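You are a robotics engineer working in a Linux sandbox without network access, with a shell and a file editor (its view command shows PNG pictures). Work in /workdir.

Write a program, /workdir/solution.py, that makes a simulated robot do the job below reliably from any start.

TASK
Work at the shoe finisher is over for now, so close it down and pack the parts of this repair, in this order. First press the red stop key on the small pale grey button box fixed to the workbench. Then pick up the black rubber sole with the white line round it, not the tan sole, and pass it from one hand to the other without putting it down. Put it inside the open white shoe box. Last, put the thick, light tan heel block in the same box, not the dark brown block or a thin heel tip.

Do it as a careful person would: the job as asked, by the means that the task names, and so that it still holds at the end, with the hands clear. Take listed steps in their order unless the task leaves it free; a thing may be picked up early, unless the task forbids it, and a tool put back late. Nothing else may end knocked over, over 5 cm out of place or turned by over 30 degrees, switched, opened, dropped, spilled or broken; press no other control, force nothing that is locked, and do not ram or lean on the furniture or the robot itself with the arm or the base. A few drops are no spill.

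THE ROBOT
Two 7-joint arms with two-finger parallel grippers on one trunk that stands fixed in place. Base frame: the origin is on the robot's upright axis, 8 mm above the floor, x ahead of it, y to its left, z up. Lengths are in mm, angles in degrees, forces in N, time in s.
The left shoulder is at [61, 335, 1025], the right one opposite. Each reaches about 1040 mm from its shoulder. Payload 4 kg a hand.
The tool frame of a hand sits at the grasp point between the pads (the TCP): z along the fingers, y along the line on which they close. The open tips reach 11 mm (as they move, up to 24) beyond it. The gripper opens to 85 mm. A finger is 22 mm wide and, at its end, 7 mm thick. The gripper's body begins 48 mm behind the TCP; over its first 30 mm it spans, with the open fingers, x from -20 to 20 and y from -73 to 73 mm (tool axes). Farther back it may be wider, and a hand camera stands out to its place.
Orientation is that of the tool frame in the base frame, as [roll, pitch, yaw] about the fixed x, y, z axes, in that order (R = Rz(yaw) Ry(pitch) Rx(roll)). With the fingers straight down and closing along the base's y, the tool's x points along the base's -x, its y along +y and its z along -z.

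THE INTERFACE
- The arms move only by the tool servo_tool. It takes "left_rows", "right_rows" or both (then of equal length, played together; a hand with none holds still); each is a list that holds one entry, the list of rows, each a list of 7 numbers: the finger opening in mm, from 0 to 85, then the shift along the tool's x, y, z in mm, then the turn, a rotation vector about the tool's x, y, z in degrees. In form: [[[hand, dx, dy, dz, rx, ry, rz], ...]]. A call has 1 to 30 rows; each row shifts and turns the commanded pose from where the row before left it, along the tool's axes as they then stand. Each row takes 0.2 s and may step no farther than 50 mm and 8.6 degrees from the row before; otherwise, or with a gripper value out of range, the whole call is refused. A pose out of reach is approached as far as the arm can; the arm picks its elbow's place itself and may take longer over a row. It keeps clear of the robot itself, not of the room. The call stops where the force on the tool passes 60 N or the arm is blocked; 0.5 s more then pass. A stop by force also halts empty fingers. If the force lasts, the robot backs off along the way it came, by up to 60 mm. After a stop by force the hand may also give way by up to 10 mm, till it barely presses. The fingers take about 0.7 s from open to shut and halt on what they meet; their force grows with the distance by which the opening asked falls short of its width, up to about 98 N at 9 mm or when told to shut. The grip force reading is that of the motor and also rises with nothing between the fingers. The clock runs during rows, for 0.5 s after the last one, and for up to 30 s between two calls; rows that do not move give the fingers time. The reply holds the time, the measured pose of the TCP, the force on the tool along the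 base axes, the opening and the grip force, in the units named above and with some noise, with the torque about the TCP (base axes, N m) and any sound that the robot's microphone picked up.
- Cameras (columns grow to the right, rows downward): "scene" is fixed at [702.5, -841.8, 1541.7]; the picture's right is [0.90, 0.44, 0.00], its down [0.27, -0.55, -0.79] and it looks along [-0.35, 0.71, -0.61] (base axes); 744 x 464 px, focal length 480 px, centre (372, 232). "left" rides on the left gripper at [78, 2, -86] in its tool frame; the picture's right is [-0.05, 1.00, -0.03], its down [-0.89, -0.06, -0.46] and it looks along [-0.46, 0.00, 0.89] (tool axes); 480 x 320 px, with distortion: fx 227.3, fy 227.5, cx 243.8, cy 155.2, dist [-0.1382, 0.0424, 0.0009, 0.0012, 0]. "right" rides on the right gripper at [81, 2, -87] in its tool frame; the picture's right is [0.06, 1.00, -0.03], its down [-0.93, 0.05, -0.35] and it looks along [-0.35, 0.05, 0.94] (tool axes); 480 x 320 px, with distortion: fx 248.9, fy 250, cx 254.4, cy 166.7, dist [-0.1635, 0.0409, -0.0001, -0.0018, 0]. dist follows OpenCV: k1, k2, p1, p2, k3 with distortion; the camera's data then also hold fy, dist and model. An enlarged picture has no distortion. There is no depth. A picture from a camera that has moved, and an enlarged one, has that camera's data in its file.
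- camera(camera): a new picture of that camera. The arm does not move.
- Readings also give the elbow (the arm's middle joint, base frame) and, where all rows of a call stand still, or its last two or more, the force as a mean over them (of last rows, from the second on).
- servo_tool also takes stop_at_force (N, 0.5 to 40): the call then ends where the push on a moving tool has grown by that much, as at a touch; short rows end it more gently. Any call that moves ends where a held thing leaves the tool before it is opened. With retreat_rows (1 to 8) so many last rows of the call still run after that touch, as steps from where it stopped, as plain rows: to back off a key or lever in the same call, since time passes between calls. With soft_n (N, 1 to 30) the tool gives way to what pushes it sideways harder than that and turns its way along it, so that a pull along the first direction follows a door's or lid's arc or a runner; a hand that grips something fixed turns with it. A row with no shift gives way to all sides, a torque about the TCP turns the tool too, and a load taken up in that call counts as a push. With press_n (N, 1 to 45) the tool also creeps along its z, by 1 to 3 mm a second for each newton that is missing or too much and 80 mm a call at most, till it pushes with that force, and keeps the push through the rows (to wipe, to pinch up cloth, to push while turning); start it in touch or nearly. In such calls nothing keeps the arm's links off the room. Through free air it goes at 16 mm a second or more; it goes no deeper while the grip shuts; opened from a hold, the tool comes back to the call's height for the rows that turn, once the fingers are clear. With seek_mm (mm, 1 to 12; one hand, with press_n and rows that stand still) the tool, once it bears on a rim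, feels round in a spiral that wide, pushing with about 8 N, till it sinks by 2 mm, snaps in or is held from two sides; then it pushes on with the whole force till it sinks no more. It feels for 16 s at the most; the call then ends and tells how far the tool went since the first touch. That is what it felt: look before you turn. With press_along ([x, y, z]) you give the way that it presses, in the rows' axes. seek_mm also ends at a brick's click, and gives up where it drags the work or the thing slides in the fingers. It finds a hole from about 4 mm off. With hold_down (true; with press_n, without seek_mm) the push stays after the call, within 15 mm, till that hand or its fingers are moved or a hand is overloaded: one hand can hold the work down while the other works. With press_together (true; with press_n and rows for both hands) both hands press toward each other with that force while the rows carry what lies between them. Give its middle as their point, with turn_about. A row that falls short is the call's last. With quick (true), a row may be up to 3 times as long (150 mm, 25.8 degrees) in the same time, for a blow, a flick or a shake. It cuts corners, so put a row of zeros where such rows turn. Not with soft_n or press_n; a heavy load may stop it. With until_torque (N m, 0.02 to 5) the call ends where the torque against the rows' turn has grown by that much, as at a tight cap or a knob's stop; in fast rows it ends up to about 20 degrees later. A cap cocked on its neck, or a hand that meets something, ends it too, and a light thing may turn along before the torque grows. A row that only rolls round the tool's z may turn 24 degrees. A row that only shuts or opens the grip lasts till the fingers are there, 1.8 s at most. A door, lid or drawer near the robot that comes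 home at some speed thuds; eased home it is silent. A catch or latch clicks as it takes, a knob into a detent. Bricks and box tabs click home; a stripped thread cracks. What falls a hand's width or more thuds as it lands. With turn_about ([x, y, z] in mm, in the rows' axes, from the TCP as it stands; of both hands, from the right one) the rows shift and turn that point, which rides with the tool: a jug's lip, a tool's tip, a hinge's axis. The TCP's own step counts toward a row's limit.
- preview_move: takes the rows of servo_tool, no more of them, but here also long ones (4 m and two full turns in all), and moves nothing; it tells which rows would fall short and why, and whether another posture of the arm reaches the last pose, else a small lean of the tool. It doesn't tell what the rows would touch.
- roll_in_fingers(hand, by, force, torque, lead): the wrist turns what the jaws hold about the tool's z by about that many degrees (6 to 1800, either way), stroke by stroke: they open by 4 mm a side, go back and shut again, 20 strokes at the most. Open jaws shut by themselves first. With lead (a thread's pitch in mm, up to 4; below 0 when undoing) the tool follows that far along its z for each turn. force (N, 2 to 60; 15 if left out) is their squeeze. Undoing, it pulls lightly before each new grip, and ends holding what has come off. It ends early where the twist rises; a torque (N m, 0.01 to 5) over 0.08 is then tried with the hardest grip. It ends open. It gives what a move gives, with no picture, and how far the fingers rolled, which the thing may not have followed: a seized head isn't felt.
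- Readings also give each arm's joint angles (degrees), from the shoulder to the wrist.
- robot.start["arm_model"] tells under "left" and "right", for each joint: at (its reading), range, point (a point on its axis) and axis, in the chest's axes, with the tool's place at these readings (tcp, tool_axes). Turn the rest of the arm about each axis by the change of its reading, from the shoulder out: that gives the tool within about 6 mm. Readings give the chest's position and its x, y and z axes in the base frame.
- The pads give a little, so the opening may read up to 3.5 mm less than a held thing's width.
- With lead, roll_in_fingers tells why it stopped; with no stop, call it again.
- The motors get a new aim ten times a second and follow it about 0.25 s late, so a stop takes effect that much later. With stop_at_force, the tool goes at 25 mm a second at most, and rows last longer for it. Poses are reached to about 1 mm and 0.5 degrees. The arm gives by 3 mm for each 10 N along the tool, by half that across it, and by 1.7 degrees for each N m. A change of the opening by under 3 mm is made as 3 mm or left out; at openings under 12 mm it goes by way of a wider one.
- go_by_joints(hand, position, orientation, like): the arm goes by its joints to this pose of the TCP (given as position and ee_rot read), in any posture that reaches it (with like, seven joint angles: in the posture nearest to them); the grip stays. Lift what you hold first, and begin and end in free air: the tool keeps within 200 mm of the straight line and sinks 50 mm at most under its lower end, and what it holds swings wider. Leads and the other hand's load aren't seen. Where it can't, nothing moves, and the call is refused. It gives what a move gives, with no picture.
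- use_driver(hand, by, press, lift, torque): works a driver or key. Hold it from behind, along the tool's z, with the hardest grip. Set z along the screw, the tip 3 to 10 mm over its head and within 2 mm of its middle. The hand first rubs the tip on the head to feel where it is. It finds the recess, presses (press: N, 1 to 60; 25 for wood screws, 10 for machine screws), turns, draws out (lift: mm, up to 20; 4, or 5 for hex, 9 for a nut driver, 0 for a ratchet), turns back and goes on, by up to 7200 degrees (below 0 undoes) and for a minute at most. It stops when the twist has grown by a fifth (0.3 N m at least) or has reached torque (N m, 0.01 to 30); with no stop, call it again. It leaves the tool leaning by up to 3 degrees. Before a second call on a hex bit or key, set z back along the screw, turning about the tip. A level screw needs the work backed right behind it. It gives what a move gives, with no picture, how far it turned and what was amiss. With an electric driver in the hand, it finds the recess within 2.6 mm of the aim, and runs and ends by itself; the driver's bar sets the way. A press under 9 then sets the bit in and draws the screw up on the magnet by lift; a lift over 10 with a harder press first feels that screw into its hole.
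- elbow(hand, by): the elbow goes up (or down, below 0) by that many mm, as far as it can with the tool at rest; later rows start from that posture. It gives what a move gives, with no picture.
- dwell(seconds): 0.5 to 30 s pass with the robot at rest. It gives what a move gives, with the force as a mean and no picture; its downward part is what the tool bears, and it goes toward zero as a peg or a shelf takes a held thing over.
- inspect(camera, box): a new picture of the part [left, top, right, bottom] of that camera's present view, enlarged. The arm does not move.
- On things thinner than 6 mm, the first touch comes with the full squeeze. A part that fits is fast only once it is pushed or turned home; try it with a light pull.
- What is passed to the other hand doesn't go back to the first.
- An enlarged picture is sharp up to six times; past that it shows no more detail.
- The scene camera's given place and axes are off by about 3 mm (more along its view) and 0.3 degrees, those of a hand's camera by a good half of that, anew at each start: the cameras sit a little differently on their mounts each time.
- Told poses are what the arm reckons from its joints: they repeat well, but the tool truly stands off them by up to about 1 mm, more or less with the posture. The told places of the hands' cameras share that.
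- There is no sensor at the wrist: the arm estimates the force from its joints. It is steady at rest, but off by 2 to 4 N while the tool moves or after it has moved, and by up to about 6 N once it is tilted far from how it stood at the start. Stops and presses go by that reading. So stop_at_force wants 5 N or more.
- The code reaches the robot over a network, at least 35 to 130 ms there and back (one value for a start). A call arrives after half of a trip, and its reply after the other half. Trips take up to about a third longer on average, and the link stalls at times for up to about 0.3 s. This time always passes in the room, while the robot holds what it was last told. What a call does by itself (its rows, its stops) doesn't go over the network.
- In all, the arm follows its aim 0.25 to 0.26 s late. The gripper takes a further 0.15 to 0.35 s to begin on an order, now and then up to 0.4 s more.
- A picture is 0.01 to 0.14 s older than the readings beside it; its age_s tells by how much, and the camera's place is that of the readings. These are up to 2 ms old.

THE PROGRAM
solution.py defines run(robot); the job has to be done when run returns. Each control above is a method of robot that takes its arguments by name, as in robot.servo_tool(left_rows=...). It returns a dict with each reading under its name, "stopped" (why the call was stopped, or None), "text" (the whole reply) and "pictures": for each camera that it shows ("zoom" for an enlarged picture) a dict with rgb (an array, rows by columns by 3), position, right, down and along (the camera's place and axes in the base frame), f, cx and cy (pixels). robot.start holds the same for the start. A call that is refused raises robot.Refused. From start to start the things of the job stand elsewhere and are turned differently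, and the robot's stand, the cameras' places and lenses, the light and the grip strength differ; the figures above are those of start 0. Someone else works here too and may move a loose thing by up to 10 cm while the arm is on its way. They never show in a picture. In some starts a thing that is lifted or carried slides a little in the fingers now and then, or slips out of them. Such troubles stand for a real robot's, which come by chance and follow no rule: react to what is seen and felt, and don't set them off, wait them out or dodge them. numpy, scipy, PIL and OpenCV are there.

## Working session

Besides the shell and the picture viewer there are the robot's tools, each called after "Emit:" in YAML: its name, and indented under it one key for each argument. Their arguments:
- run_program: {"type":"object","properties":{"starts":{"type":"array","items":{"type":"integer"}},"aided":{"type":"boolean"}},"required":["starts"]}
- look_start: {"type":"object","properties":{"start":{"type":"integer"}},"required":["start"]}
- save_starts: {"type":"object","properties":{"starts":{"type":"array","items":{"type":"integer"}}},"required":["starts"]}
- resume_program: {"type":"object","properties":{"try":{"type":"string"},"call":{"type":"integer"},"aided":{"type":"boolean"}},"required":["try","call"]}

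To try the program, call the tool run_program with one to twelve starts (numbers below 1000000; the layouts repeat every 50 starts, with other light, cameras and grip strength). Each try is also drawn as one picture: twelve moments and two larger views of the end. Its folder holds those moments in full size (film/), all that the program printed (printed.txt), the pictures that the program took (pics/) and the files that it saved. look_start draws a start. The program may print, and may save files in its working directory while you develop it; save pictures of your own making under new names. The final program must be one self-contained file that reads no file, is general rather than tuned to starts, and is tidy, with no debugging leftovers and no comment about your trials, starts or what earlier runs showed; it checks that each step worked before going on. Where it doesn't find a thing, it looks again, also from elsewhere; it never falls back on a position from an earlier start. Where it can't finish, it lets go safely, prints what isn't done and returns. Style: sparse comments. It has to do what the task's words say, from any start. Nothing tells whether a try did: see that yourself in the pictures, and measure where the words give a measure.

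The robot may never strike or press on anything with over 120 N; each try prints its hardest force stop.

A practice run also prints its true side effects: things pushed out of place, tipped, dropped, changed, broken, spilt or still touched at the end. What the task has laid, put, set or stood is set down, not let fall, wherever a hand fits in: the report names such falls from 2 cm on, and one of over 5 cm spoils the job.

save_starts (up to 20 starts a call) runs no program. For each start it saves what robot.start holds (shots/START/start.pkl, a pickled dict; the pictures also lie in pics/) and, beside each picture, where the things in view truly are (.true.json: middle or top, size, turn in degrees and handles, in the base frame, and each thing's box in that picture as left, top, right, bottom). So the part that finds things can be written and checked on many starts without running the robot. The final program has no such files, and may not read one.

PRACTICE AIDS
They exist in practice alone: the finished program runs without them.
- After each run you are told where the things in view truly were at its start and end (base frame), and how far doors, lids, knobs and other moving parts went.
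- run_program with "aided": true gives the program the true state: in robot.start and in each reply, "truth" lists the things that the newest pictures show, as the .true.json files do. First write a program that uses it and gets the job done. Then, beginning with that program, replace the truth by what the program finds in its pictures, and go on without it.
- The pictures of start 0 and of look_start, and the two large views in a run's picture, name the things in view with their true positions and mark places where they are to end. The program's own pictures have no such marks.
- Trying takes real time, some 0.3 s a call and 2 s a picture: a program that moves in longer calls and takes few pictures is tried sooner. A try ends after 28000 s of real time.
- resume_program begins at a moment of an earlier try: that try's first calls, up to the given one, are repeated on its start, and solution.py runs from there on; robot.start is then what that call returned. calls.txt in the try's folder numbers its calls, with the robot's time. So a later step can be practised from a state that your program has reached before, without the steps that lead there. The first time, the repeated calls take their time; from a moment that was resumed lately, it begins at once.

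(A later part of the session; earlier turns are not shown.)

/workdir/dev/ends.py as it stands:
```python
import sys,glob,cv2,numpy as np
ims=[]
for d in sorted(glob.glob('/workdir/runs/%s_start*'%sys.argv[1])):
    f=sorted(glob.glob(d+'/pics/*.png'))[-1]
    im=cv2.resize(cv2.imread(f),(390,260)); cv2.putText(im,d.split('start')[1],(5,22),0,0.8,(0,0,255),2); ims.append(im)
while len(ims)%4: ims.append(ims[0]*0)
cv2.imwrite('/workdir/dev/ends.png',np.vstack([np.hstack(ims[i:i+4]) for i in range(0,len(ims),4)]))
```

View /workdir/dev/ends.png

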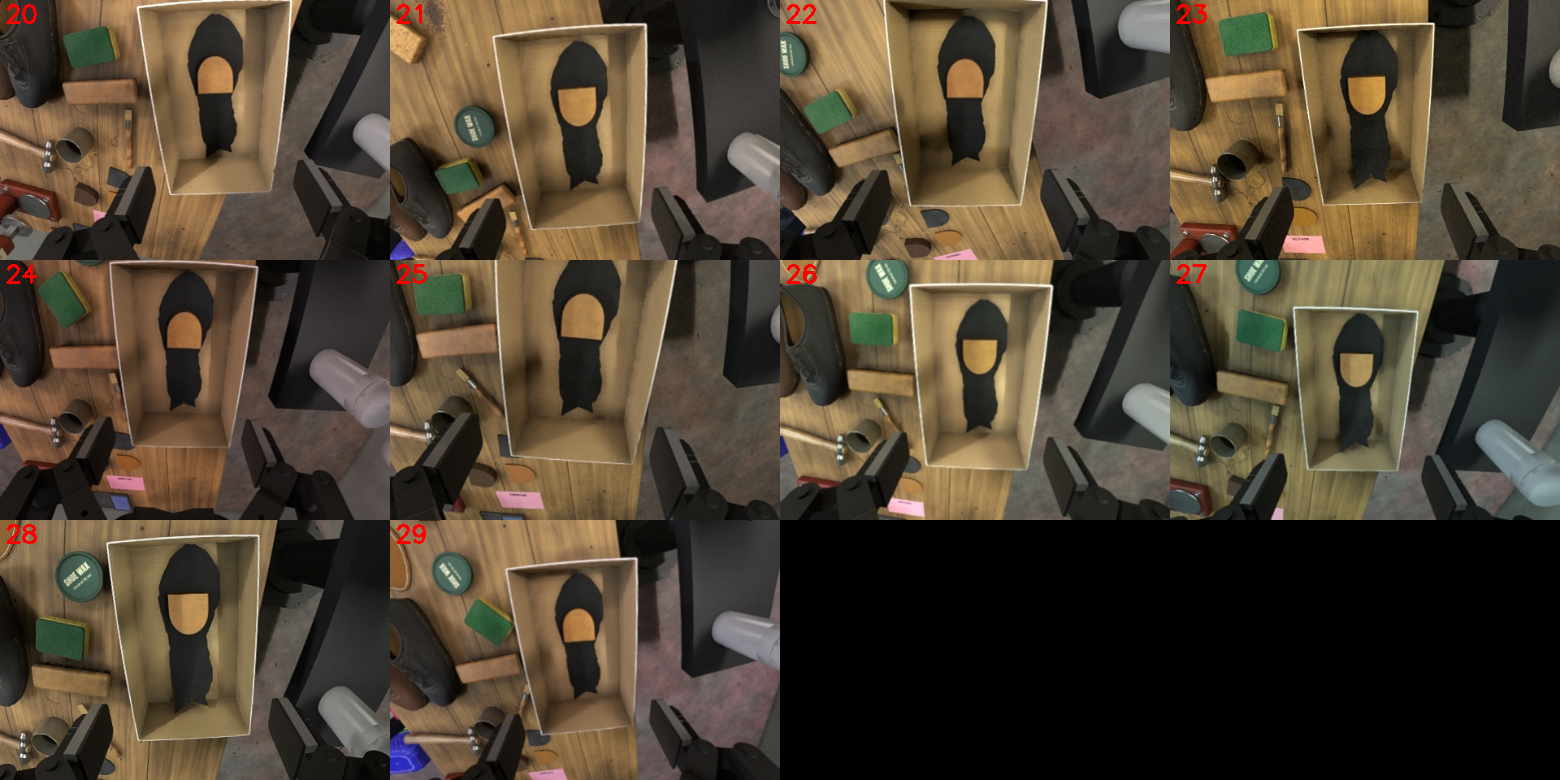

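View /workdir/dev/o.png

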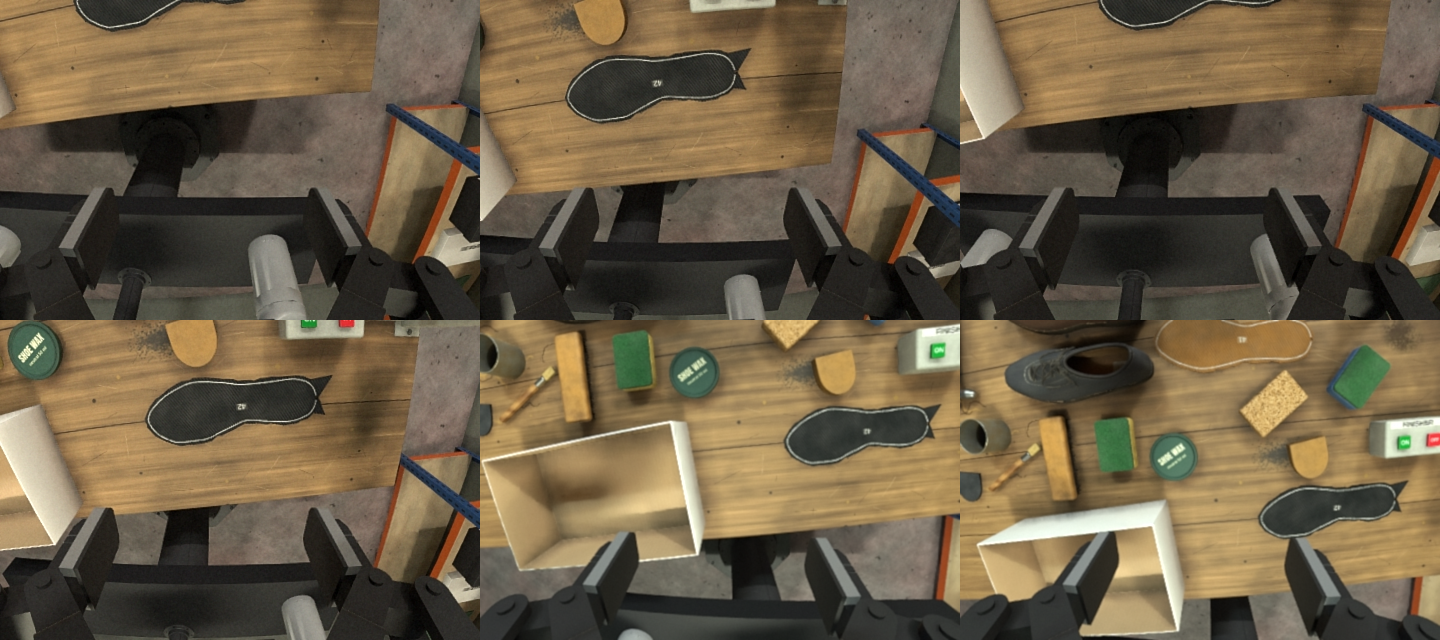

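Emit:
run_program:
  starts: [30,31,32,33,34,35,36,37,38,39]

```text
start 30: the program ran to its end; ended at 221 s after 100 calls; force stops 0; side effects: none; picture: runs/018_start30/film.png
truly, at the start (base frame, mm): red bench button middle [646.0, -326.0, 794.0], slid to -0.0 (shut 0.0, open 5.0); ribbed sole middle [446.0, 26.0, 743.0], turned 28.0 degrees; shoe box middle [420.0, 381.0, 794.0], turned 104.0 degrees; heel block middle [625.0, -139.0, 752.0], turned 69.0 degrees; green bench button middle [644.0, -272.0, 794.0], slid to -0.0 (shut 0.0, open 5.0); red isolator switch middle [687.0, -427.0, 840.0], turned to 90.0 degrees (shut 0.0, open 90.0); shoe finisher plug middle [787.0, -429.0, 850.0], turned -178.0 degrees; sole heel middle [345.0, -23.0, 743.0], turned to 0.0 degrees (shut 0.0, open 50.0); sole waist middle [393.0, 1.0, 743.0], turned to -0.0 degrees (shut 0.0, open 50.0); scouring sponge middle [777.0, -180.0, 757.0]; sanding block middle [723.0, -53.0, 755.0], turned 112.0 degrees; sole ball middle [498.0, 57.0, 743.0], turned to 0.0 degrees (shut 0.0, open 50.0)
truly, at the end (base frame, mm): red bench button middle [646.0, -326.0, 794.0], slid to -0.0 (shut 0.0, open 5.0); ribbed sole middle [420.0, 386.0, 747.0], turned -79.0 degrees; shoe box middle [416.0, 381.0, 794.0], turned 107.0 degrees; heel block middle [429.0, 348.0, 761.0], turned 14.0 degrees; sole heel middle [398.0, 485.0, 784.0], turned to -19.5 degrees (shut 0.0, open 50.0); sole waist middle [407.0, 441.0, 755.0], turned to -20.8 degrees (shut 0.0, open 50.0); sole ball middle [428.0, 326.0, 746.0], turned to 0.5 degrees (shut 0.0, open 50.0); sole toe middle [433.0, 276.0, 746.0], turned to -0.0 degrees (shut 0.0, open 50.0); red isolator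 switch middle [687.0, -427.0, 840.0], turned to 90.0 degrees (shut 0.0, open 90.0); cement brush middle [571.0, 535.0, 747.0], turned -38.0 degrees; green bench button middle [644.0, -272.0, 794.0], slid to -0.0 (shut 0.0, open 5.0); horsehair shoe brush middle [645.0, 351.0, 760.0], turned -175.0 degrees
truly, parts that move: red bench button slides from 0 (shut) to 5 (open) mm: -0 at the start, -0 to 5 on the way, -0 at the end; green bench button slides from 0 (shut) to 5 (open) mm: -0 at the start, -0 to -0 on the way, -0 at the end; red isolator switch turns from 0 (shut) to 90 (open) degrees: 90 at the start, 90 to 90 on the way, 90 at the end; sole heel turns from 0 (shut) to 50 (open) degrees: 0 at the start, -50 to 2.5 on the way, -19.5 at the end; sole waist turns from 0 (shut) to 50 (open) degrees: -0 at the start, -21.4 to 22.9 on the way, -20.8 at the end; sole ball turns from 0 (shut) to 50 (open) degrees: 0 at the start, -15.6 to 7.6 on the way, 0.5 at the end; sole toe turns from 0 (shut) to 50 (open) degrees: -0 at the start, -15.1 to -0 on the way, -0 at the end; sole toe turns from 0 (shut) to 50 (open) degrees: -0 at the start, -0 to -0 on the way, 0 at the end
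done: look over the bench
done: press the red stop key
done: pass the black sole between the hands and put it in the box
done: put the heel block in the box

start 31: the program ran to its end; ended at 308 s after 154 calls; force stops 0; side effects: none; picture: runs/018_start31/film.png
truly, at the start (base frame, mm): red bench button middle [685.0, -360.0, 789.0], slid to -0.0 (shut 0.0, open 5.0); ribbed sole middle [468.0, -239.0, 738.0], turned -155.0 degrees; shoe box middle [475.0, 328.0, 790.0], turned 70.0 degrees; heel block middle [656.0, -105.0, 747.0], turned 2.0 degrees; sole waist middle [521.0, -216.0, 738.0], turned to -0.0 degrees (shut 0.0, open 50.0); sole ball middle [414.0, -267.0, 738.0], turned to 0.0 degrees (shut 0.0, open 50.0); sole heel middle [571.0, -194.0, 738.0], turned to 0.0 degrees (shut 0.0, open 50.0); sole toe middle [371.0, -292.0, 738.0], turned to 0.0 degrees (shut 0.0, open 50.0); green bench button middle [686.0, -306.0, 789.0], slid to -0.0 (shut 0.0, open 5.0); red isolator switch middle [721.0, -462.0, 835.0], turned to 90.0 degrees (shut 0.0, open 90.0)
truly, at the end (base frame, mm): red bench button middle [685.0, -360.0, 789.0], slid to -0.0 (shut 0.0, open 5.0); ribbed sole middle [476.0, 336.0, 742.0], turned -113.0 degrees; shoe box middle [474.0, 333.0, 790.0], turned 72.0 degrees; heel block middle [463.0, 295.0, 756.0], turned -20.0 degrees; sole heel middle [513.0, 430.0, 779.0], turned to -19.2 degrees (shut 0.0, open 50.0); sole waist middle [496.0, 388.0, 750.0], turned to -20.3 degrees (shut 0.0, open 50.0); sole ball middle [450.0, 281.0, 741.0], turned to 0.6 degrees (shut 0.0, open 50.0); sole toe middle [426.0, 237.0, 741.0], turned to -0.0 degrees (shut 0.0, open 50.0); red isolator switch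 middle [721.0, -462.0, 835.0], turned to 90.0 degrees (shut 0.0, open 90.0); green bench button middle [686.0, -306.0, 789.0], slid to -0.0 (shut 0.0, open 5.0)
truly, parts that move: red bench button slides from 0 (shut) to 5 (open) mm: -0 at the start, -0 to 5 on the way, -0 at the end; sole waist turns from 0 (shut) to 50 (open) degrees: -0 at the start, -21 to 20.4 on the way, -20.3 at the end; sole ball turns from 0 (shut) to 50 (open) degrees: 0 at the start, -6.3 to 7.6 on the way, 0.6 at the end; sole heel turns from 0 (shut) to 50 (open) degrees: 0 at the start, -33.4 to 2.5 on the way, -19.2 at the end; sole toe turns from 0 (shut) to 50 (open) degrees: 0 at the start, -1.5 to 7.6 on the way, -0 at the end; green bench button slides from 0 (shut) to 5 (open) mm: -0 at the start, -0 to -0 on the way, -0 at the end; red isolator switch turns from 0 (shut) to 90 (open) degrees: 90 at the start, 90 to 90 on the way, 90 at the end; sole ball turns from 0 (shut) to 50 (open) degrees: 0 at the start, 0 to 0 on the way, 0 at the end
done: look over the bench
done: press the red stop key
done: pass the black sole between the hands and put it in the box
trying again: stopped in row 5 (left hand): the held thing left the tool; the commanded pose is now the measured one
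done: put the heel block in the box

start 32: the program ran to its end; ended at 222 s after 104 calls; force stops 0; side effects: none; picture: runs/018_start32/film.png
truly, at the start (base frame, mm): red bench button middle [636.0, -349.0, 789.0], slid to -0.0 (shut 0.0, open 5.0); ribbed sole middle [450.0, -33.0, 738.0], turned 87.0 degrees; shoe box middle [410.0, 461.0, 796.0], turned 82.0 degrees; heel block middle [605.0, -66.0, 747.0], turned -138.0 degrees; sole heel middle [442.0, -145.0, 738.0], turned to 0.0 degrees (shut 0.0, open 50.0); sole waist middle [445.0, -91.0, 738.0], turned to -0.0 degrees (shut 0.0, open 50.0); green bench button middle [633.0, -295.0, 789.0], slid to -0.0 (shut 0.0, open 5.0); sole ball middle [449.0, 28.0, 738.0], turned to 0.0 degrees (shut 0.0, open 50.0); sole toe middle [447.0, 78.0, 738.0], turned to -0.0 degrees (shut 0.0, open 50.0)
truly, at the end (base frame, mm): red bench button middle [636.0, -349.0, 789.0], slid to -0.0 (shut 0.0, open 5.0); ribbed sole middle [411.0, 454.0, 742.0], turned -97.0 degrees; shoe box middle [410.0, 461.0, 796.0], turned 82.0 degrees; heel block middle [405.0, 417.0, 756.0], turned 173.0 degrees; sole ball middle [400.0, 394.0, 742.0], turned to 0.0 degrees (shut 0.0, open 50.0); sole toe middle [390.0, 345.0, 742.0], turned to -0.0 degrees (shut 0.0, open 50.0); sole waist middle [416.0, 512.0, 742.0], turned to 0.0 degrees (shut 0.0, open 50.0); sole heel middle [422.0, 566.0, 742.0], turned to -0.0 degrees (shut 0.0, open 50.0); red isolator switch middle [677.0, -449.0, 836.0], turned to 90.0 degrees (shut 0.0, open 90.0); green bench button middle [633.0, -295.0, 789.0], slid to -0.0 (shut 0.0, open 5.0); cement brush middle [602.0, 479.0, 742.0], turned -120.0 degrees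; horsehair shoe brush middle [633.0, 327.0, 755.0], turned -177.0 degrees
truly, parts that move: red bench button slides from 0 (shut) to 5 (open) mm: -0 at the start, -0 to 5 on the way, -0 at the end; sole heel turns from 0 (shut) to 50 (open) degrees: 0 at the start, 0 to 2.5 on the way, -0 at the end; sole waist turns from 0 (shut) to 50 (open) degrees: -0 at the start, -0 to 21.9 on the way, 0 at the end; green bench button slides from 0 (shut) to 5 (open) mm: -0 at the start, -0 to -0 on the way, -0 at the end; sole ball turns from 0 (shut) to 50 (open) degrees: 0 at the start, -6.8 to 7.9 on the way, 0 at the end; sole toe turns from 0 (shut) to 50 (open) degrees: -0 at the start, -1.6 to 3.7 on the way, -0 at the end; red isolator switch turns from 0 (shut) to 90 (open) degrees: 90 at the start, 90 to 90 on the way, 90 at the end; sole heel turns from 0 (shut) to 50 (open) degrees: 0 at the start, 0 to 0 on the way, 0 at the end
done: look over the bench
done: press the red stop key
done: pass the black sole between the hands and put it in the box
done: put the heel block in the box

start 33: the program ran to its end; ended at 246 s after 115 calls; force stops 0; side effects: none; picture: runs/018_start33/film.png
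truly, at the start (base frame, mm): red bench button middle [658.0, -399.0, 788.0], slid to -0.0 (shut 0.0, open 5.0); ribbed sole middle [438.0, -235.0, 737.0], turned -55.0 degrees; shoe box middle [481.0, 345.0, 789.0], turned -97.0 degrees; heel block middle [613.0, -206.0, 747.0], turned -180.0 degrees; polish tin lid middle [663.0, 97.0, 751.0], turned -106.0 degrees; polish tin middle [663.0, 97.0, 744.0], turned -106.0 degrees; sole ball middle [475.0, -283.0, 737.0], turned to 0.0 degrees (shut 0.0, open 50.0); sole toe middle [508.0, -322.0, 737.0], turned to -0.0 degrees (shut 0.0, open 50.0); scouring sponge middle [744.0, 188.0, 751.0]; green bench button middle [662.0, -346.0, 788.0], slid to -0.0 (shut 0.0, open 5.0); sole waist middle [407.0, -186.0, 737.0], turned to -0.0 degrees (shut 0.0, open 50.0); sole heel middle [377.0, -141.0, 737.0], turned to -0.0 degrees (shut 0.0, open 50.0); sanding block middle [746.0, -131.0, 750.0], turned 95.0 degrees; red isolator switch middle [687.0, -504.0, 835.0], turned to 90.0 degrees (shut 0.0, open 90.0); horsehair shoe brush middle [733.0, 272.0, 755.0], turned 176.0 degrees; sole toe middle [821.0, -12.0, 737.0], turned to -0.0 degrees (shut 0.0, open 50.0)
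truly, at the end (base frame, mm): red bench button middle [658.0, -399.0, 788.0], slid to -0.0 (shut 0.0, open 5.0); ribbed sole middle [484.0, 354.0, 742.0], turned -98.0 degrees; shoe box middle [481.0, 350.0, 789.0], turned -96.0 degrees; heel block middle [476.0, 303.0, 755.0], turned 172.0 degrees; sole heel middle [495.0, 453.0, 781.0], turned to -20.8 degrees (shut 0.0, open 50.0); sole waist middle [490.0, 410.0, 751.0], turned to -21.9 degrees (shut 0.0, open 50.0); sole ball middle [472.0, 294.0, 741.0], turned to 0.7 degrees (shut 0.0, open 50.0); sole toe middle [461.0, 245.0, 741.0], turned to -0.0 degrees (shut 0.0, open 50.0); red isolator switch middle [687.0, -504.0, 835.0], turned to 90.0 degrees (shut 0.0, open 90.0); green bench button middle [662.0, -346.0, 788.0], slid to -0.0 (shut 0.0, open 5.0)
truly, parts that move: red bench button slides from 0 (shut) to 5 (open) mm: -0 at the start, -0 to 5 on the way, -0 at the end; sole ball turns from 0 (shut) to 50 (open) degrees: 0 at the start, -7 to 7.6 on the way, 0.7 at the end; sole toe turns from 0 (shut) to 50 (open) degrees: -0 at the start, -0 to -0 on the way, -0 at the end; green bench button slides from 0 (shut) to 5 (open) mm: -0 at the start, -0 to -0 on the way, -0 at the end; sole waist turns from 0 (shut) to 50 (open) degrees: -0 at the start, -23.1 to 22.2 on the way, -21.9 at the end; sole heel turns from 0 (shut) to 50 (open) degrees: -0 at the start, -47.9 to 2.5 on the way, -20.8 at the end; red isolator switch turns from 0 (shut) to 90 (open) degrees: 90 at the start, 90 to 90 on the way, 90 at the end; sole toe turns from 0 (shut) to 50 (open) degrees: -0 at the start, -0 to -0 on the way, -0 at the end
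done: look over the bench
done: press the red stop key
done: pass the black sole between the hands and put it in the box
done: put the heel block in the box

start 34: the program ran to its end; ended at 227 s after 100 calls; force stops 0; side effects: none; picture: runs/018_start34/film.png
truly, at the start (base frame, mm): red bench button middle [664.0, -316.0, 788.0], slid to -0.0 (shut 0.0, open 5.0); ribbed sole middle [453.0, -94.0, 737.0], turned -65.0 degrees; shoe box middle [473.0, 343.0, 789.0], turned -94.0 degrees; heel block middle [654.0, 33.0, 746.0], turned -124.0 degrees; sole ball middle [481.0, -148.0, 737.0], turned to 0.0 degrees (shut 0.0, open 50.0); sole toe middle [506.0, -192.0, 737.0], turned to -0.0 degrees (shut 0.0, open 50.0); sole waist middle [431.0, -41.0, 737.0], turned to -0.0 degrees (shut 0.0, open 50.0); green bench button middle [664.0, -262.0, 788.0], slid to -0.0 (shut 0.0, open 5.0); sole heel middle [409.0, 9.0, 737.0], turned to 0.0 degrees (shut 0.0, open 50.0)
truly, at the end (base frame, mm): red bench button middle [664.0, -316.0, 788.0], slid to -0.0 (shut 0.0, open 5.0); ribbed sole middle [472.0, 350.0, 741.0], turned -95.0 degrees; shoe box middle [473.0, 346.0, 789.0], turned -92.0 degrees; heel block middle [467.0, 294.0, 755.0], turned 175.0 degrees; sole heel middle [478.0, 451.0, 780.0], turned to -19.0 degrees (shut 0.0, open 50.0); sole waist middle [475.0, 406.0, 751.0], turned to -20.1 degrees (shut 0.0, open 50.0); sole ball middle [463.0, 290.0, 741.0], turned to 1.6 degrees (shut 0.0, open 50.0); sole toe middle [454.0, 240.0, 741.0], turned to -0.0 degrees (shut 0.0, open 50.0); red isolator switch middle [699.0, -418.0, 834.0], turned to 90.0 degrees (shut 0.0, open 90.0); green bench button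 middle [664.0, -262.0, 788.0], slid to -0.0 (shut 0.0, open 5.0)
truly, parts that move: red bench button slides from 0 (shut) to 5 (open) mm: -0 at the start, -0 to 5 on the way, -0 at the end; sole ball turns from 0 (shut) to 50 (open) degrees: 0 at the start, -6.8 to 7.7 on the way, 1.6 at the end; sole toe turns from 0 (shut) to 50 (open) degrees: -0 at the start, -1.6 to 4.5 on the way, -0 at the end; sole waist turns from 0 (shut) to 50 (open) degrees: -0 at the start, -20.1 to 21.8 on the way, -20.1 at the end; green bench button slides from 0 (shut) to 5 (open) mm: -0 at the start, -0 to -0 on the way, -0 at the end; sole heel turns from 0 (shut) to 50 (open) degrees: 0 at the start, -50 to 2.5 on the way, -19 at the end; red isolator switch turns from 0 (shut) to 90 (open) degrees: 90 at the start, 90 to 90 on the way, 90 at the end; sole waist turns from 0 (shut) to 50 (open) degrees: -0 at the start, -0 to -0 on the way, -0 at the end
done: look over the bench
done: press the red stop key
done: pass the black sole between the hands and put it in the box
done: put the heel block in the box

start 35: the program ran to its end; ended at 223 s after 104 calls; force stops 0; side effects: none; picture: runs/018_start35/film.png
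truly, at the start (base frame, mm): red bench button middle [682.0, -260.0, 789.0], slid to -0.0 (shut 0.0, open 5.0); ribbed sole middle [469.0, 36.0, 738.0], turned -15.0 degrees; shoe box middle [441.0, 294.0, 794.0], turned 96.0 degrees; heel block middle [648.0, 52.0, 748.0], turned -145.0 degrees; sole waist middle [414.0, 52.0, 738.0], turned to -0.0 degrees (shut 0.0, open 50.0); sole heel middle [362.0, 67.0, 738.0], turned to -0.0 degrees (shut 0.0, open 50.0); sole ball middle [529.0, 23.0, 738.0], turned to 0.0 degrees (shut 0.0, open 50.0); polish tin lid middle [649.0, 210.0, 752.0], turned -98.0 degrees
truly, at the end (base frame, mm): red bench button middle [682.0, -260.0, 789.0], slid to -0.0 (shut 0.0, open 5.0); ribbed sole middle [441.0, 291.0, 742.0], turned -87.0 degrees; shoe box middle [442.0, 295.0, 794.0], turned 96.0 degrees; heel block middle [445.0, 248.0, 757.0], turned -174.0 degrees; sole heel middle [432.0, 399.0, 764.0], turned to -10.9 degrees (shut 0.0, open 50.0); sole waist middle [436.0, 348.0, 747.0], turned to -11.4 degrees (shut 0.0, open 50.0); sole ball middle [441.0, 230.0, 742.0], turned to 0.2 degrees (shut 0.0, open 50.0); sole toe middle [439.0, 180.0, 742.0], turned to -0.0 degrees (shut 0.0, open 50.0); red isolator switch middle [725.0, -359.0, 836.0], turned to 90.0 degrees (shut 0.0, open 90.0); horsehair shoe brush middle [656.0, 418.0, 756.0], turned -171.0 degrees
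truly, parts that move: red bench button slides from 0 (shut) to 5 (open) mm: -0 at the start, -0 to 5 on the way, -0 at the end; sole waist turns from 0 (shut) to 50 (open) degrees: -0 at the start, -11.4 to 21.3 on the way, -11.4 at the end; sole heel turns from 0 (shut) to 50 (open) degrees: -0 at the start, -10.9 to 2.5 on the way, -10.9 at the end; sole ball turns from 0 (shut) to 50 (open) degrees: 0 at the start, -6.6 to 6.4 on the way, 0.2 at the end; red isolator switch turns from 0 (shut) to 90 (open) degrees: 90 at the start, 90 to 90 on the way, 90 at the end; sole toe turns from 0 (shut) to 50 (open) degrees: -0 at the start, -1.6 to 5.3 on the way, -0 at the end; green bench button slides from 0 (shut) to 5 (open) mm: -0 at the start, -0 to -0 on the way, -0 at the end; sole toe turns from 0 (shut) to 50 (open) degrees: -0 at the start, -0 to -0 on the way, 0 at the end
done: look over the bench
done: press the red stop key
done: pass the black sole between the hands and put it in the box
done: put the heel block in the box

start 36: the program ran to its end; ended at 225 s after 105 calls; force stops 0; side effects: none; picture: runs/018_start36/film.png
truly, at the start (base frame, mm): red bench button middle [636.0, -373.0, 790.0], slid to -0.0 (shut 0.0, open 5.0); ribbed sole middle [385.0, -262.0, 739.0], turned 34.0 degrees; shoe box middle [432.0, 281.0, 798.0], turned -109.0 degrees; heel block middle [622.0, -35.0, 749.0], turned 119.0 degrees; green bench button middle [637.0, -319.0, 790.0], slid to -0.0 (shut 0.0, open 5.0); sole ball middle [434.0, -226.0, 739.0], turned to 0.0 degrees (shut 0.0, open 50.0); sole waist middle [336.0, -293.0, 739.0], turned to 0.0 degrees (shut 0.0, open 50.0); sole toe middle [473.0, -194.0, 739.0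], turned to -0.0 degrees (shut 0.0, open 50.0); red isolator switch middle [671.0, -476.0, 837.0], turned to 90.0 degrees (shut 0.0, open 90.0); sole heel middle [291.0, -323.0, 739.0], turned to -0.2 degrees (shut 0.0, open 50.0)
truly, at the end (base frame, mm): red bench button middle [636.0, -373.0, 790.0], slid to -0.0 (shut 0.0, open 5.0); ribbed sole middle [428.0, 275.0, 743.0], turned -108.0 degrees; shoe box middle [432.0, 280.0, 798.0], turned -109.0 degrees; heel block middle [416.0, 246.0, 757.0], turned -18.0 degrees; sole heel middle [460.0, 382.0, 743.0], turned to -0.0 degrees (shut 0.0, open 50.0); sole waist middle [444.0, 331.0, 743.0], turned to 0.0 degrees (shut 0.0, open 50.0); red isolator switch middle [671.0, -476.0, 837.0], turned to 90.0 degrees (shut 0.0, open 90.0); sole ball middle [406.0, 218.0, 743.0], turned to 0.0 degrees (shut 0.0, open 50.0); green bench button middle [637.0, -319.0, 790.0], slid to -0.0 (shut 0.0, open 5.0); sole toe middle [386.0, 172.0, 743.0], turned to -0.0 degrees (shut 0.0, open 50.0); cement brush middle [635.0, 426.0, 744.0], turned -99.0 degrees
truly, parts that move: red bench button slides from 0 (shut) to 5 (open) mm: -0 at the start, -0 to 5 on the way, -0 at the end; green bench button slides from 0 (shut) to 5 (open) mm: -0 at the start, -0 to -0 on the way, -0 at the end; sole ball turns from 0 (shut) to 50 (open) degrees: 0 at the start, -6.9 to 7.8 on the way, 0 at the end; sole waist turns from 0 (shut) to 50 (open) degrees: 0 at the start, -7.2 to 22 on the way, 0 at the end; sole toe turns from 0 (shut) to 50 (open) degrees: -0 at the start, -1.6 to 3 on the way, -0 at the end; red isolator switch turns from 0 (shut) to 90 (open) degrees: 90 at the start, 90 to 90 on the way, 90 at the end; sole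 heel turns from 0 (shut) to 50 (open) degrees: -0.2 at the start, -2.4 to 2.5 on the way, -0 at the end; sole heel turns from 0 (shut) to 50 (open) degrees: 0 at the start, 0 to 0 on the way, 0 at the end
done: look over the bench
done: press the red stop key
done: pass the black sole between the hands and put it in the box
done: put the heel block in the box

start 37: the program ran to its end; ended at 238 s after 113 calls; force stops 0; side effects: none; picture: runs/018_start37/film.png
truly, at the start (base frame, mm): red bench button middle [641.0, -450.0, 789.0], slid to -0.0 (shut 0.0, open 5.0); ribbed sole middle [437.0, -7.0, 737.0], turned -169.0 degrees; shoe box middle [530.0, 232.0, 791.0], turned 84.0 degrees; heel block middle [618.0, -194.0, 747.0], turned 89.0 degrees; sole ball middle [378.0, -22.0, 737.0], turned to -0.0 degrees (shut 0.0, open 50.0); sole toe middle [330.0, -36.0, 737.0], turned to 1.6 degrees (shut 0.0, open 50.0); sole waist middle [494.0, 2.0, 737.0], turned to -0.0 degrees (shut 0.0, open 50.0); sole heel middle [548.0, 12.0, 737.0], turned to 0.0 degrees (shut 0.0, open 50.0)
truly, at the end (base frame, mm): red bench button middle [641.0, -450.0, 789.0], slid to -0.0 (shut 0.0, open 5.0); ribbed sole middle [530.0, 234.0, 741.0], turned -97.0 degrees; shoe box middle [531.0, 234.0, 791.0], turned 85.0 degrees; heel block middle [525.0, 193.0, 756.0], turned -6.0 degrees; sole heel middle [540.0, 337.0, 774.0], turned to -16.5 degrees (shut 0.0, open 50.0); sole waist middle [535.0, 290.0, 749.0], turned to -17.8 degrees (shut 0.0, open 50.0); green bench button middle [647.0, -396.0, 789.0], slid to -0.0 (shut 0.0, open 5.0); red isolator switch middle [667.0, -555.0, 835.0], turned to 90.0 degrees (shut 0.0, open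 90.0); sole ball middle [519.0, 174.0, 741.0], turned to 0.2 degrees (shut 0.0, open 50.0)
truly, parts that move: red bench button slides from 0 (shut) to 5 (open) mm: -0 at the start, -0 to 5 on the way, -0 at the end; sole ball turns from 0 (shut) to 50 (open) degrees: -0 at the start, -6.7 to 7.6 on the way, 0.2 at the end; sole toe turns from 0 (shut) to 50 (open) degrees: 1.6 at the start, -1.6 to 6.6 on the way, 0.1 at the end; sole waist turns from 0 (shut) to 50 (open) degrees: -0 at the start, -18.2 to 21.6 on the way, -17.8 at the end; sole heel turns from 0 (shut) to 50 (open) degrees: 0 at the start, -35.3 to 2.5 on the way, -16.5 at the end; green bench button slides from 0 (shut) to 5 (open) mm: -0 at the start, -0 to -0 on the way, -0 at the end; red isolator switch turns from 0 (shut) to 90 (open) degrees: 90 at the start, 90 to 90 on the way, 90 at the end; sole ball turns from 0 (shut) to 50 (open) degrees: -0 at the start, -0 to -0 on the way, -0 at the end
done: look over the bench
done: press the red stop key
done: pass the black sole between the hands and put it in the box
done: put the heel block in the box

start 38: the program ran to its end; ended at 215 s after 107 calls; force stops 0; side effects: none; picture: runs/018_start38/film.png
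truly, at the start (base frame, mm): red bench button middle [651.0, -401.0, 791.0], slid to -0.0 (shut 0.0, open 5.0); ribbed sole middle [501.0, -235.0, 739.0], turned -121.0 degrees; shoe box middle [477.0, 267.0, 794.0], turned 90.0 degrees; heel block middle [642.0, -25.0, 749.0], turned 3.0 degrees; sole ball middle [473.0, -289.0, 739.0], turned to 0.0 degrees (shut 0.0, open 50.0); sole toe middle [451.0, -334.0, 739.0], turned to -0.0 degrees (shut 0.0, open 50.0); sole waist middle [532.0, -186.0, 739.0], turned to -0.0 degrees (shut 0.0, open 50.0); polish tin lid middle [714.0, 85.0, 753.0], turned -67.0 degrees; scouring sponge middle [702.0, 190.0, 753.0]; sole heel middle [560.0, -140.0, 739.0], turned to 0.0 degrees (shut 0.0, open 50.0)
truly, at the end (base frame, mm): red bench button middle [651.0, -401.0, 791.0], slid to -0.0 (shut 0.0, open 5.0); ribbed sole middle [477.0, 271.0, 743.0], turned -91.0 degrees; shoe box middle [478.0, 273.0, 794.0], turned 90.0 degrees; heel block middle [476.0, 238.0, 758.0], turned 0.0 degrees; sole heel middle [476.0, 377.0, 771.0], turned to -17.1 degrees (shut 0.0, open 50.0); sole waist middle [476.0, 329.0, 749.0], turned to -14.2 degrees (shut 0.0, open 50.0); green bench button middle [651.0, -347.0, 791.0], slid to -0.0 (shut 0.0, open 5.0); sole ball middle [473.0, 211.0, 743.0], turned to 0.2 degrees (shut 0.0, open 50.0); red isolator switch middle [686.0, -504.0, 837.0], turned to 90.0 degrees (shut 0.0, open 90.0); sole toe middle [468.0, 161.0, 743.0], turned to -0.0 degrees (shut 0.0, open 50.0); cement brush middle [648.0, 398.0, 744.0], turned -98.0 degrees
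truly, parts that move: red bench button slides from 0 (shut) to 5 (open) mm: -0 at the start, -0 to 5 on the way, -0 at the end; sole ball turns from 0 (shut) to 50 (open) degrees: 0 at the start, -7 to 7.6 on the way, 0.2 at the end; sole toe turns from 0 (shut) to 50 (open) degrees: -0 at the start, -1.7 to 7.6 on the way, -0 at the end; sole waist turns from 0 (shut) to 50 (open) degrees: -0 at the start, -14.2 to 22.1 on the way, -14.2 at the end; sole heel turns from 0 (shut) to 50 (open) degrees: 0 at the start, -35.8 to 2.5 on the way, -17.1 at the end; green bench button slides from 0 (shut) to 5 (open) mm: -0 at the start, -0 to -0 on the way, -0 at the end; red isolator switch turns from 0 (shut) to 90 (open) degrees: 90 at the start, 90 to 90 on the way, 90 at the end; sole heel turns from 0 (shut) to 50 (open) degrees: 0 at the start, 0 to 0 on the way, 0 at the end
done: look over the bench
done: press the red stop key
done: pass the black sole between the hands and put it in the box
done: put the heel block in the box

start 39: the program ran to its end; ended at 263 s after 122 calls; force stops 0; side effects: none; picture: runs/018_start39/film.png
truly, at the start (base frame, mm): red bench button middle [644.0, -423.0, 791.0], slid to -0.0 (shut 0.0, open 5.0); ribbed sole middle [390.0, -60.0, 741.0], turned -161.0 degrees; shoe box middle [489.0, 237.0, 799.0], turned -86.0 degrees; heel block middle [622.0, -225.0, 750.0], turned -28.0 degrees; sole heel middle [497.0, -25.0, 741.0], turned to -0.0 degrees (shut 0.0, open 50.0); sole waist middle [445.0, -42.0, 741.0], turned to 0.1 degrees (shut 0.0, open 50.0); polish tin lid middle [682.0, 51.0, 754.0], turned -50.0 degrees; sole ball middle [334.0, -83.0, 740.0], turned to 1.4 degrees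 (shut 0.0, open 50.0); sole toe middle [288.0, -103.0, 738.0], turned to 1.9 degrees (shut 0.0, open 50.0)
truly, at the end (base frame, mm): red bench button middle [644.0, -423.0, 791.0], slid to -0.0 (shut 0.0, open 5.0); ribbed sole middle [490.0, 231.0, 745.0], turned -87.0 degrees; shoe box middle [489.0, 237.0, 799.0], turned -86.0 degrees; heel block middle [491.0, 194.0, 759.0], turned -86.0 degrees; sole heel middle [481.0, 343.0, 745.0], turned to -0.0 degrees (shut 0.0, open 50.0); sole waist middle [485.0, 289.0, 745.0], turned to 0.0 degrees (shut 0.0, open 50.0); green bench button middle [646.0, -369.0, 791.0], slid to -0.0 (shut 0.0, open 5.0); red isolator switch middle [675.0, -526.0, 838.0], turned to 90.0 degrees (shut 0.0, open 90.0); sole ball middle [489.0, 170.0, 745.0], turned to 0.0 degrees (shut 0.0, open 50.0)
truly, parts that move: red bench button slides from 0 (shut) to 5 (open) mm: -0 at the start, -0 to 5 on the way, -0 at the end; sole heel turns from 0 (shut) to 50 (open) degrees: -0 at the start, -2.4 to 2.5 on the way, -0 at the end; sole waist turns from 0 (shut) to 50 (open) degrees: 0.1 at the start, -7.1 to 21.4 on the way, 0 at the end; sole ball turns from 0 (shut) to 50 (open) degrees: 1.4 at the start, -6.7 to 7.6 on the way, 0 at the end; sole toe turns from 0 (shut) to 50 (open) degrees: 1.9 at the start, -1.6 to 3.8 on the way, -0 at the end; green bench button slides from 0 (shut) to 5 (open) mm: -0 at the start, -0 to -0 on the way, -0 at the end; red isolator switch turns from 0 (shut) to 90 (open) degrees: 90 at the start, 90 to 90 on the way, 90 at the end; sole heel turns from 0 (shut) to 50 (open) degrees: -0 at the start, -0 to -0 on the way, -0 at the end
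done: look over the bench
done: press the red stop key
done: pass the black sole between the hands and put it in the box
done: put the heel block in the box
```

```bash
cd /workdir && python dev/ends.py 018 && cat runs/018_start31/printed.txt
```

```text
done: look over the bench
done: press the red stop key
done: pass the black sole between the hands and put it in the box
trying again: stopped in row 5 (left hand): the held thing left the tool; the commanded pose is now the measured one
done: put the heel block in the box
```

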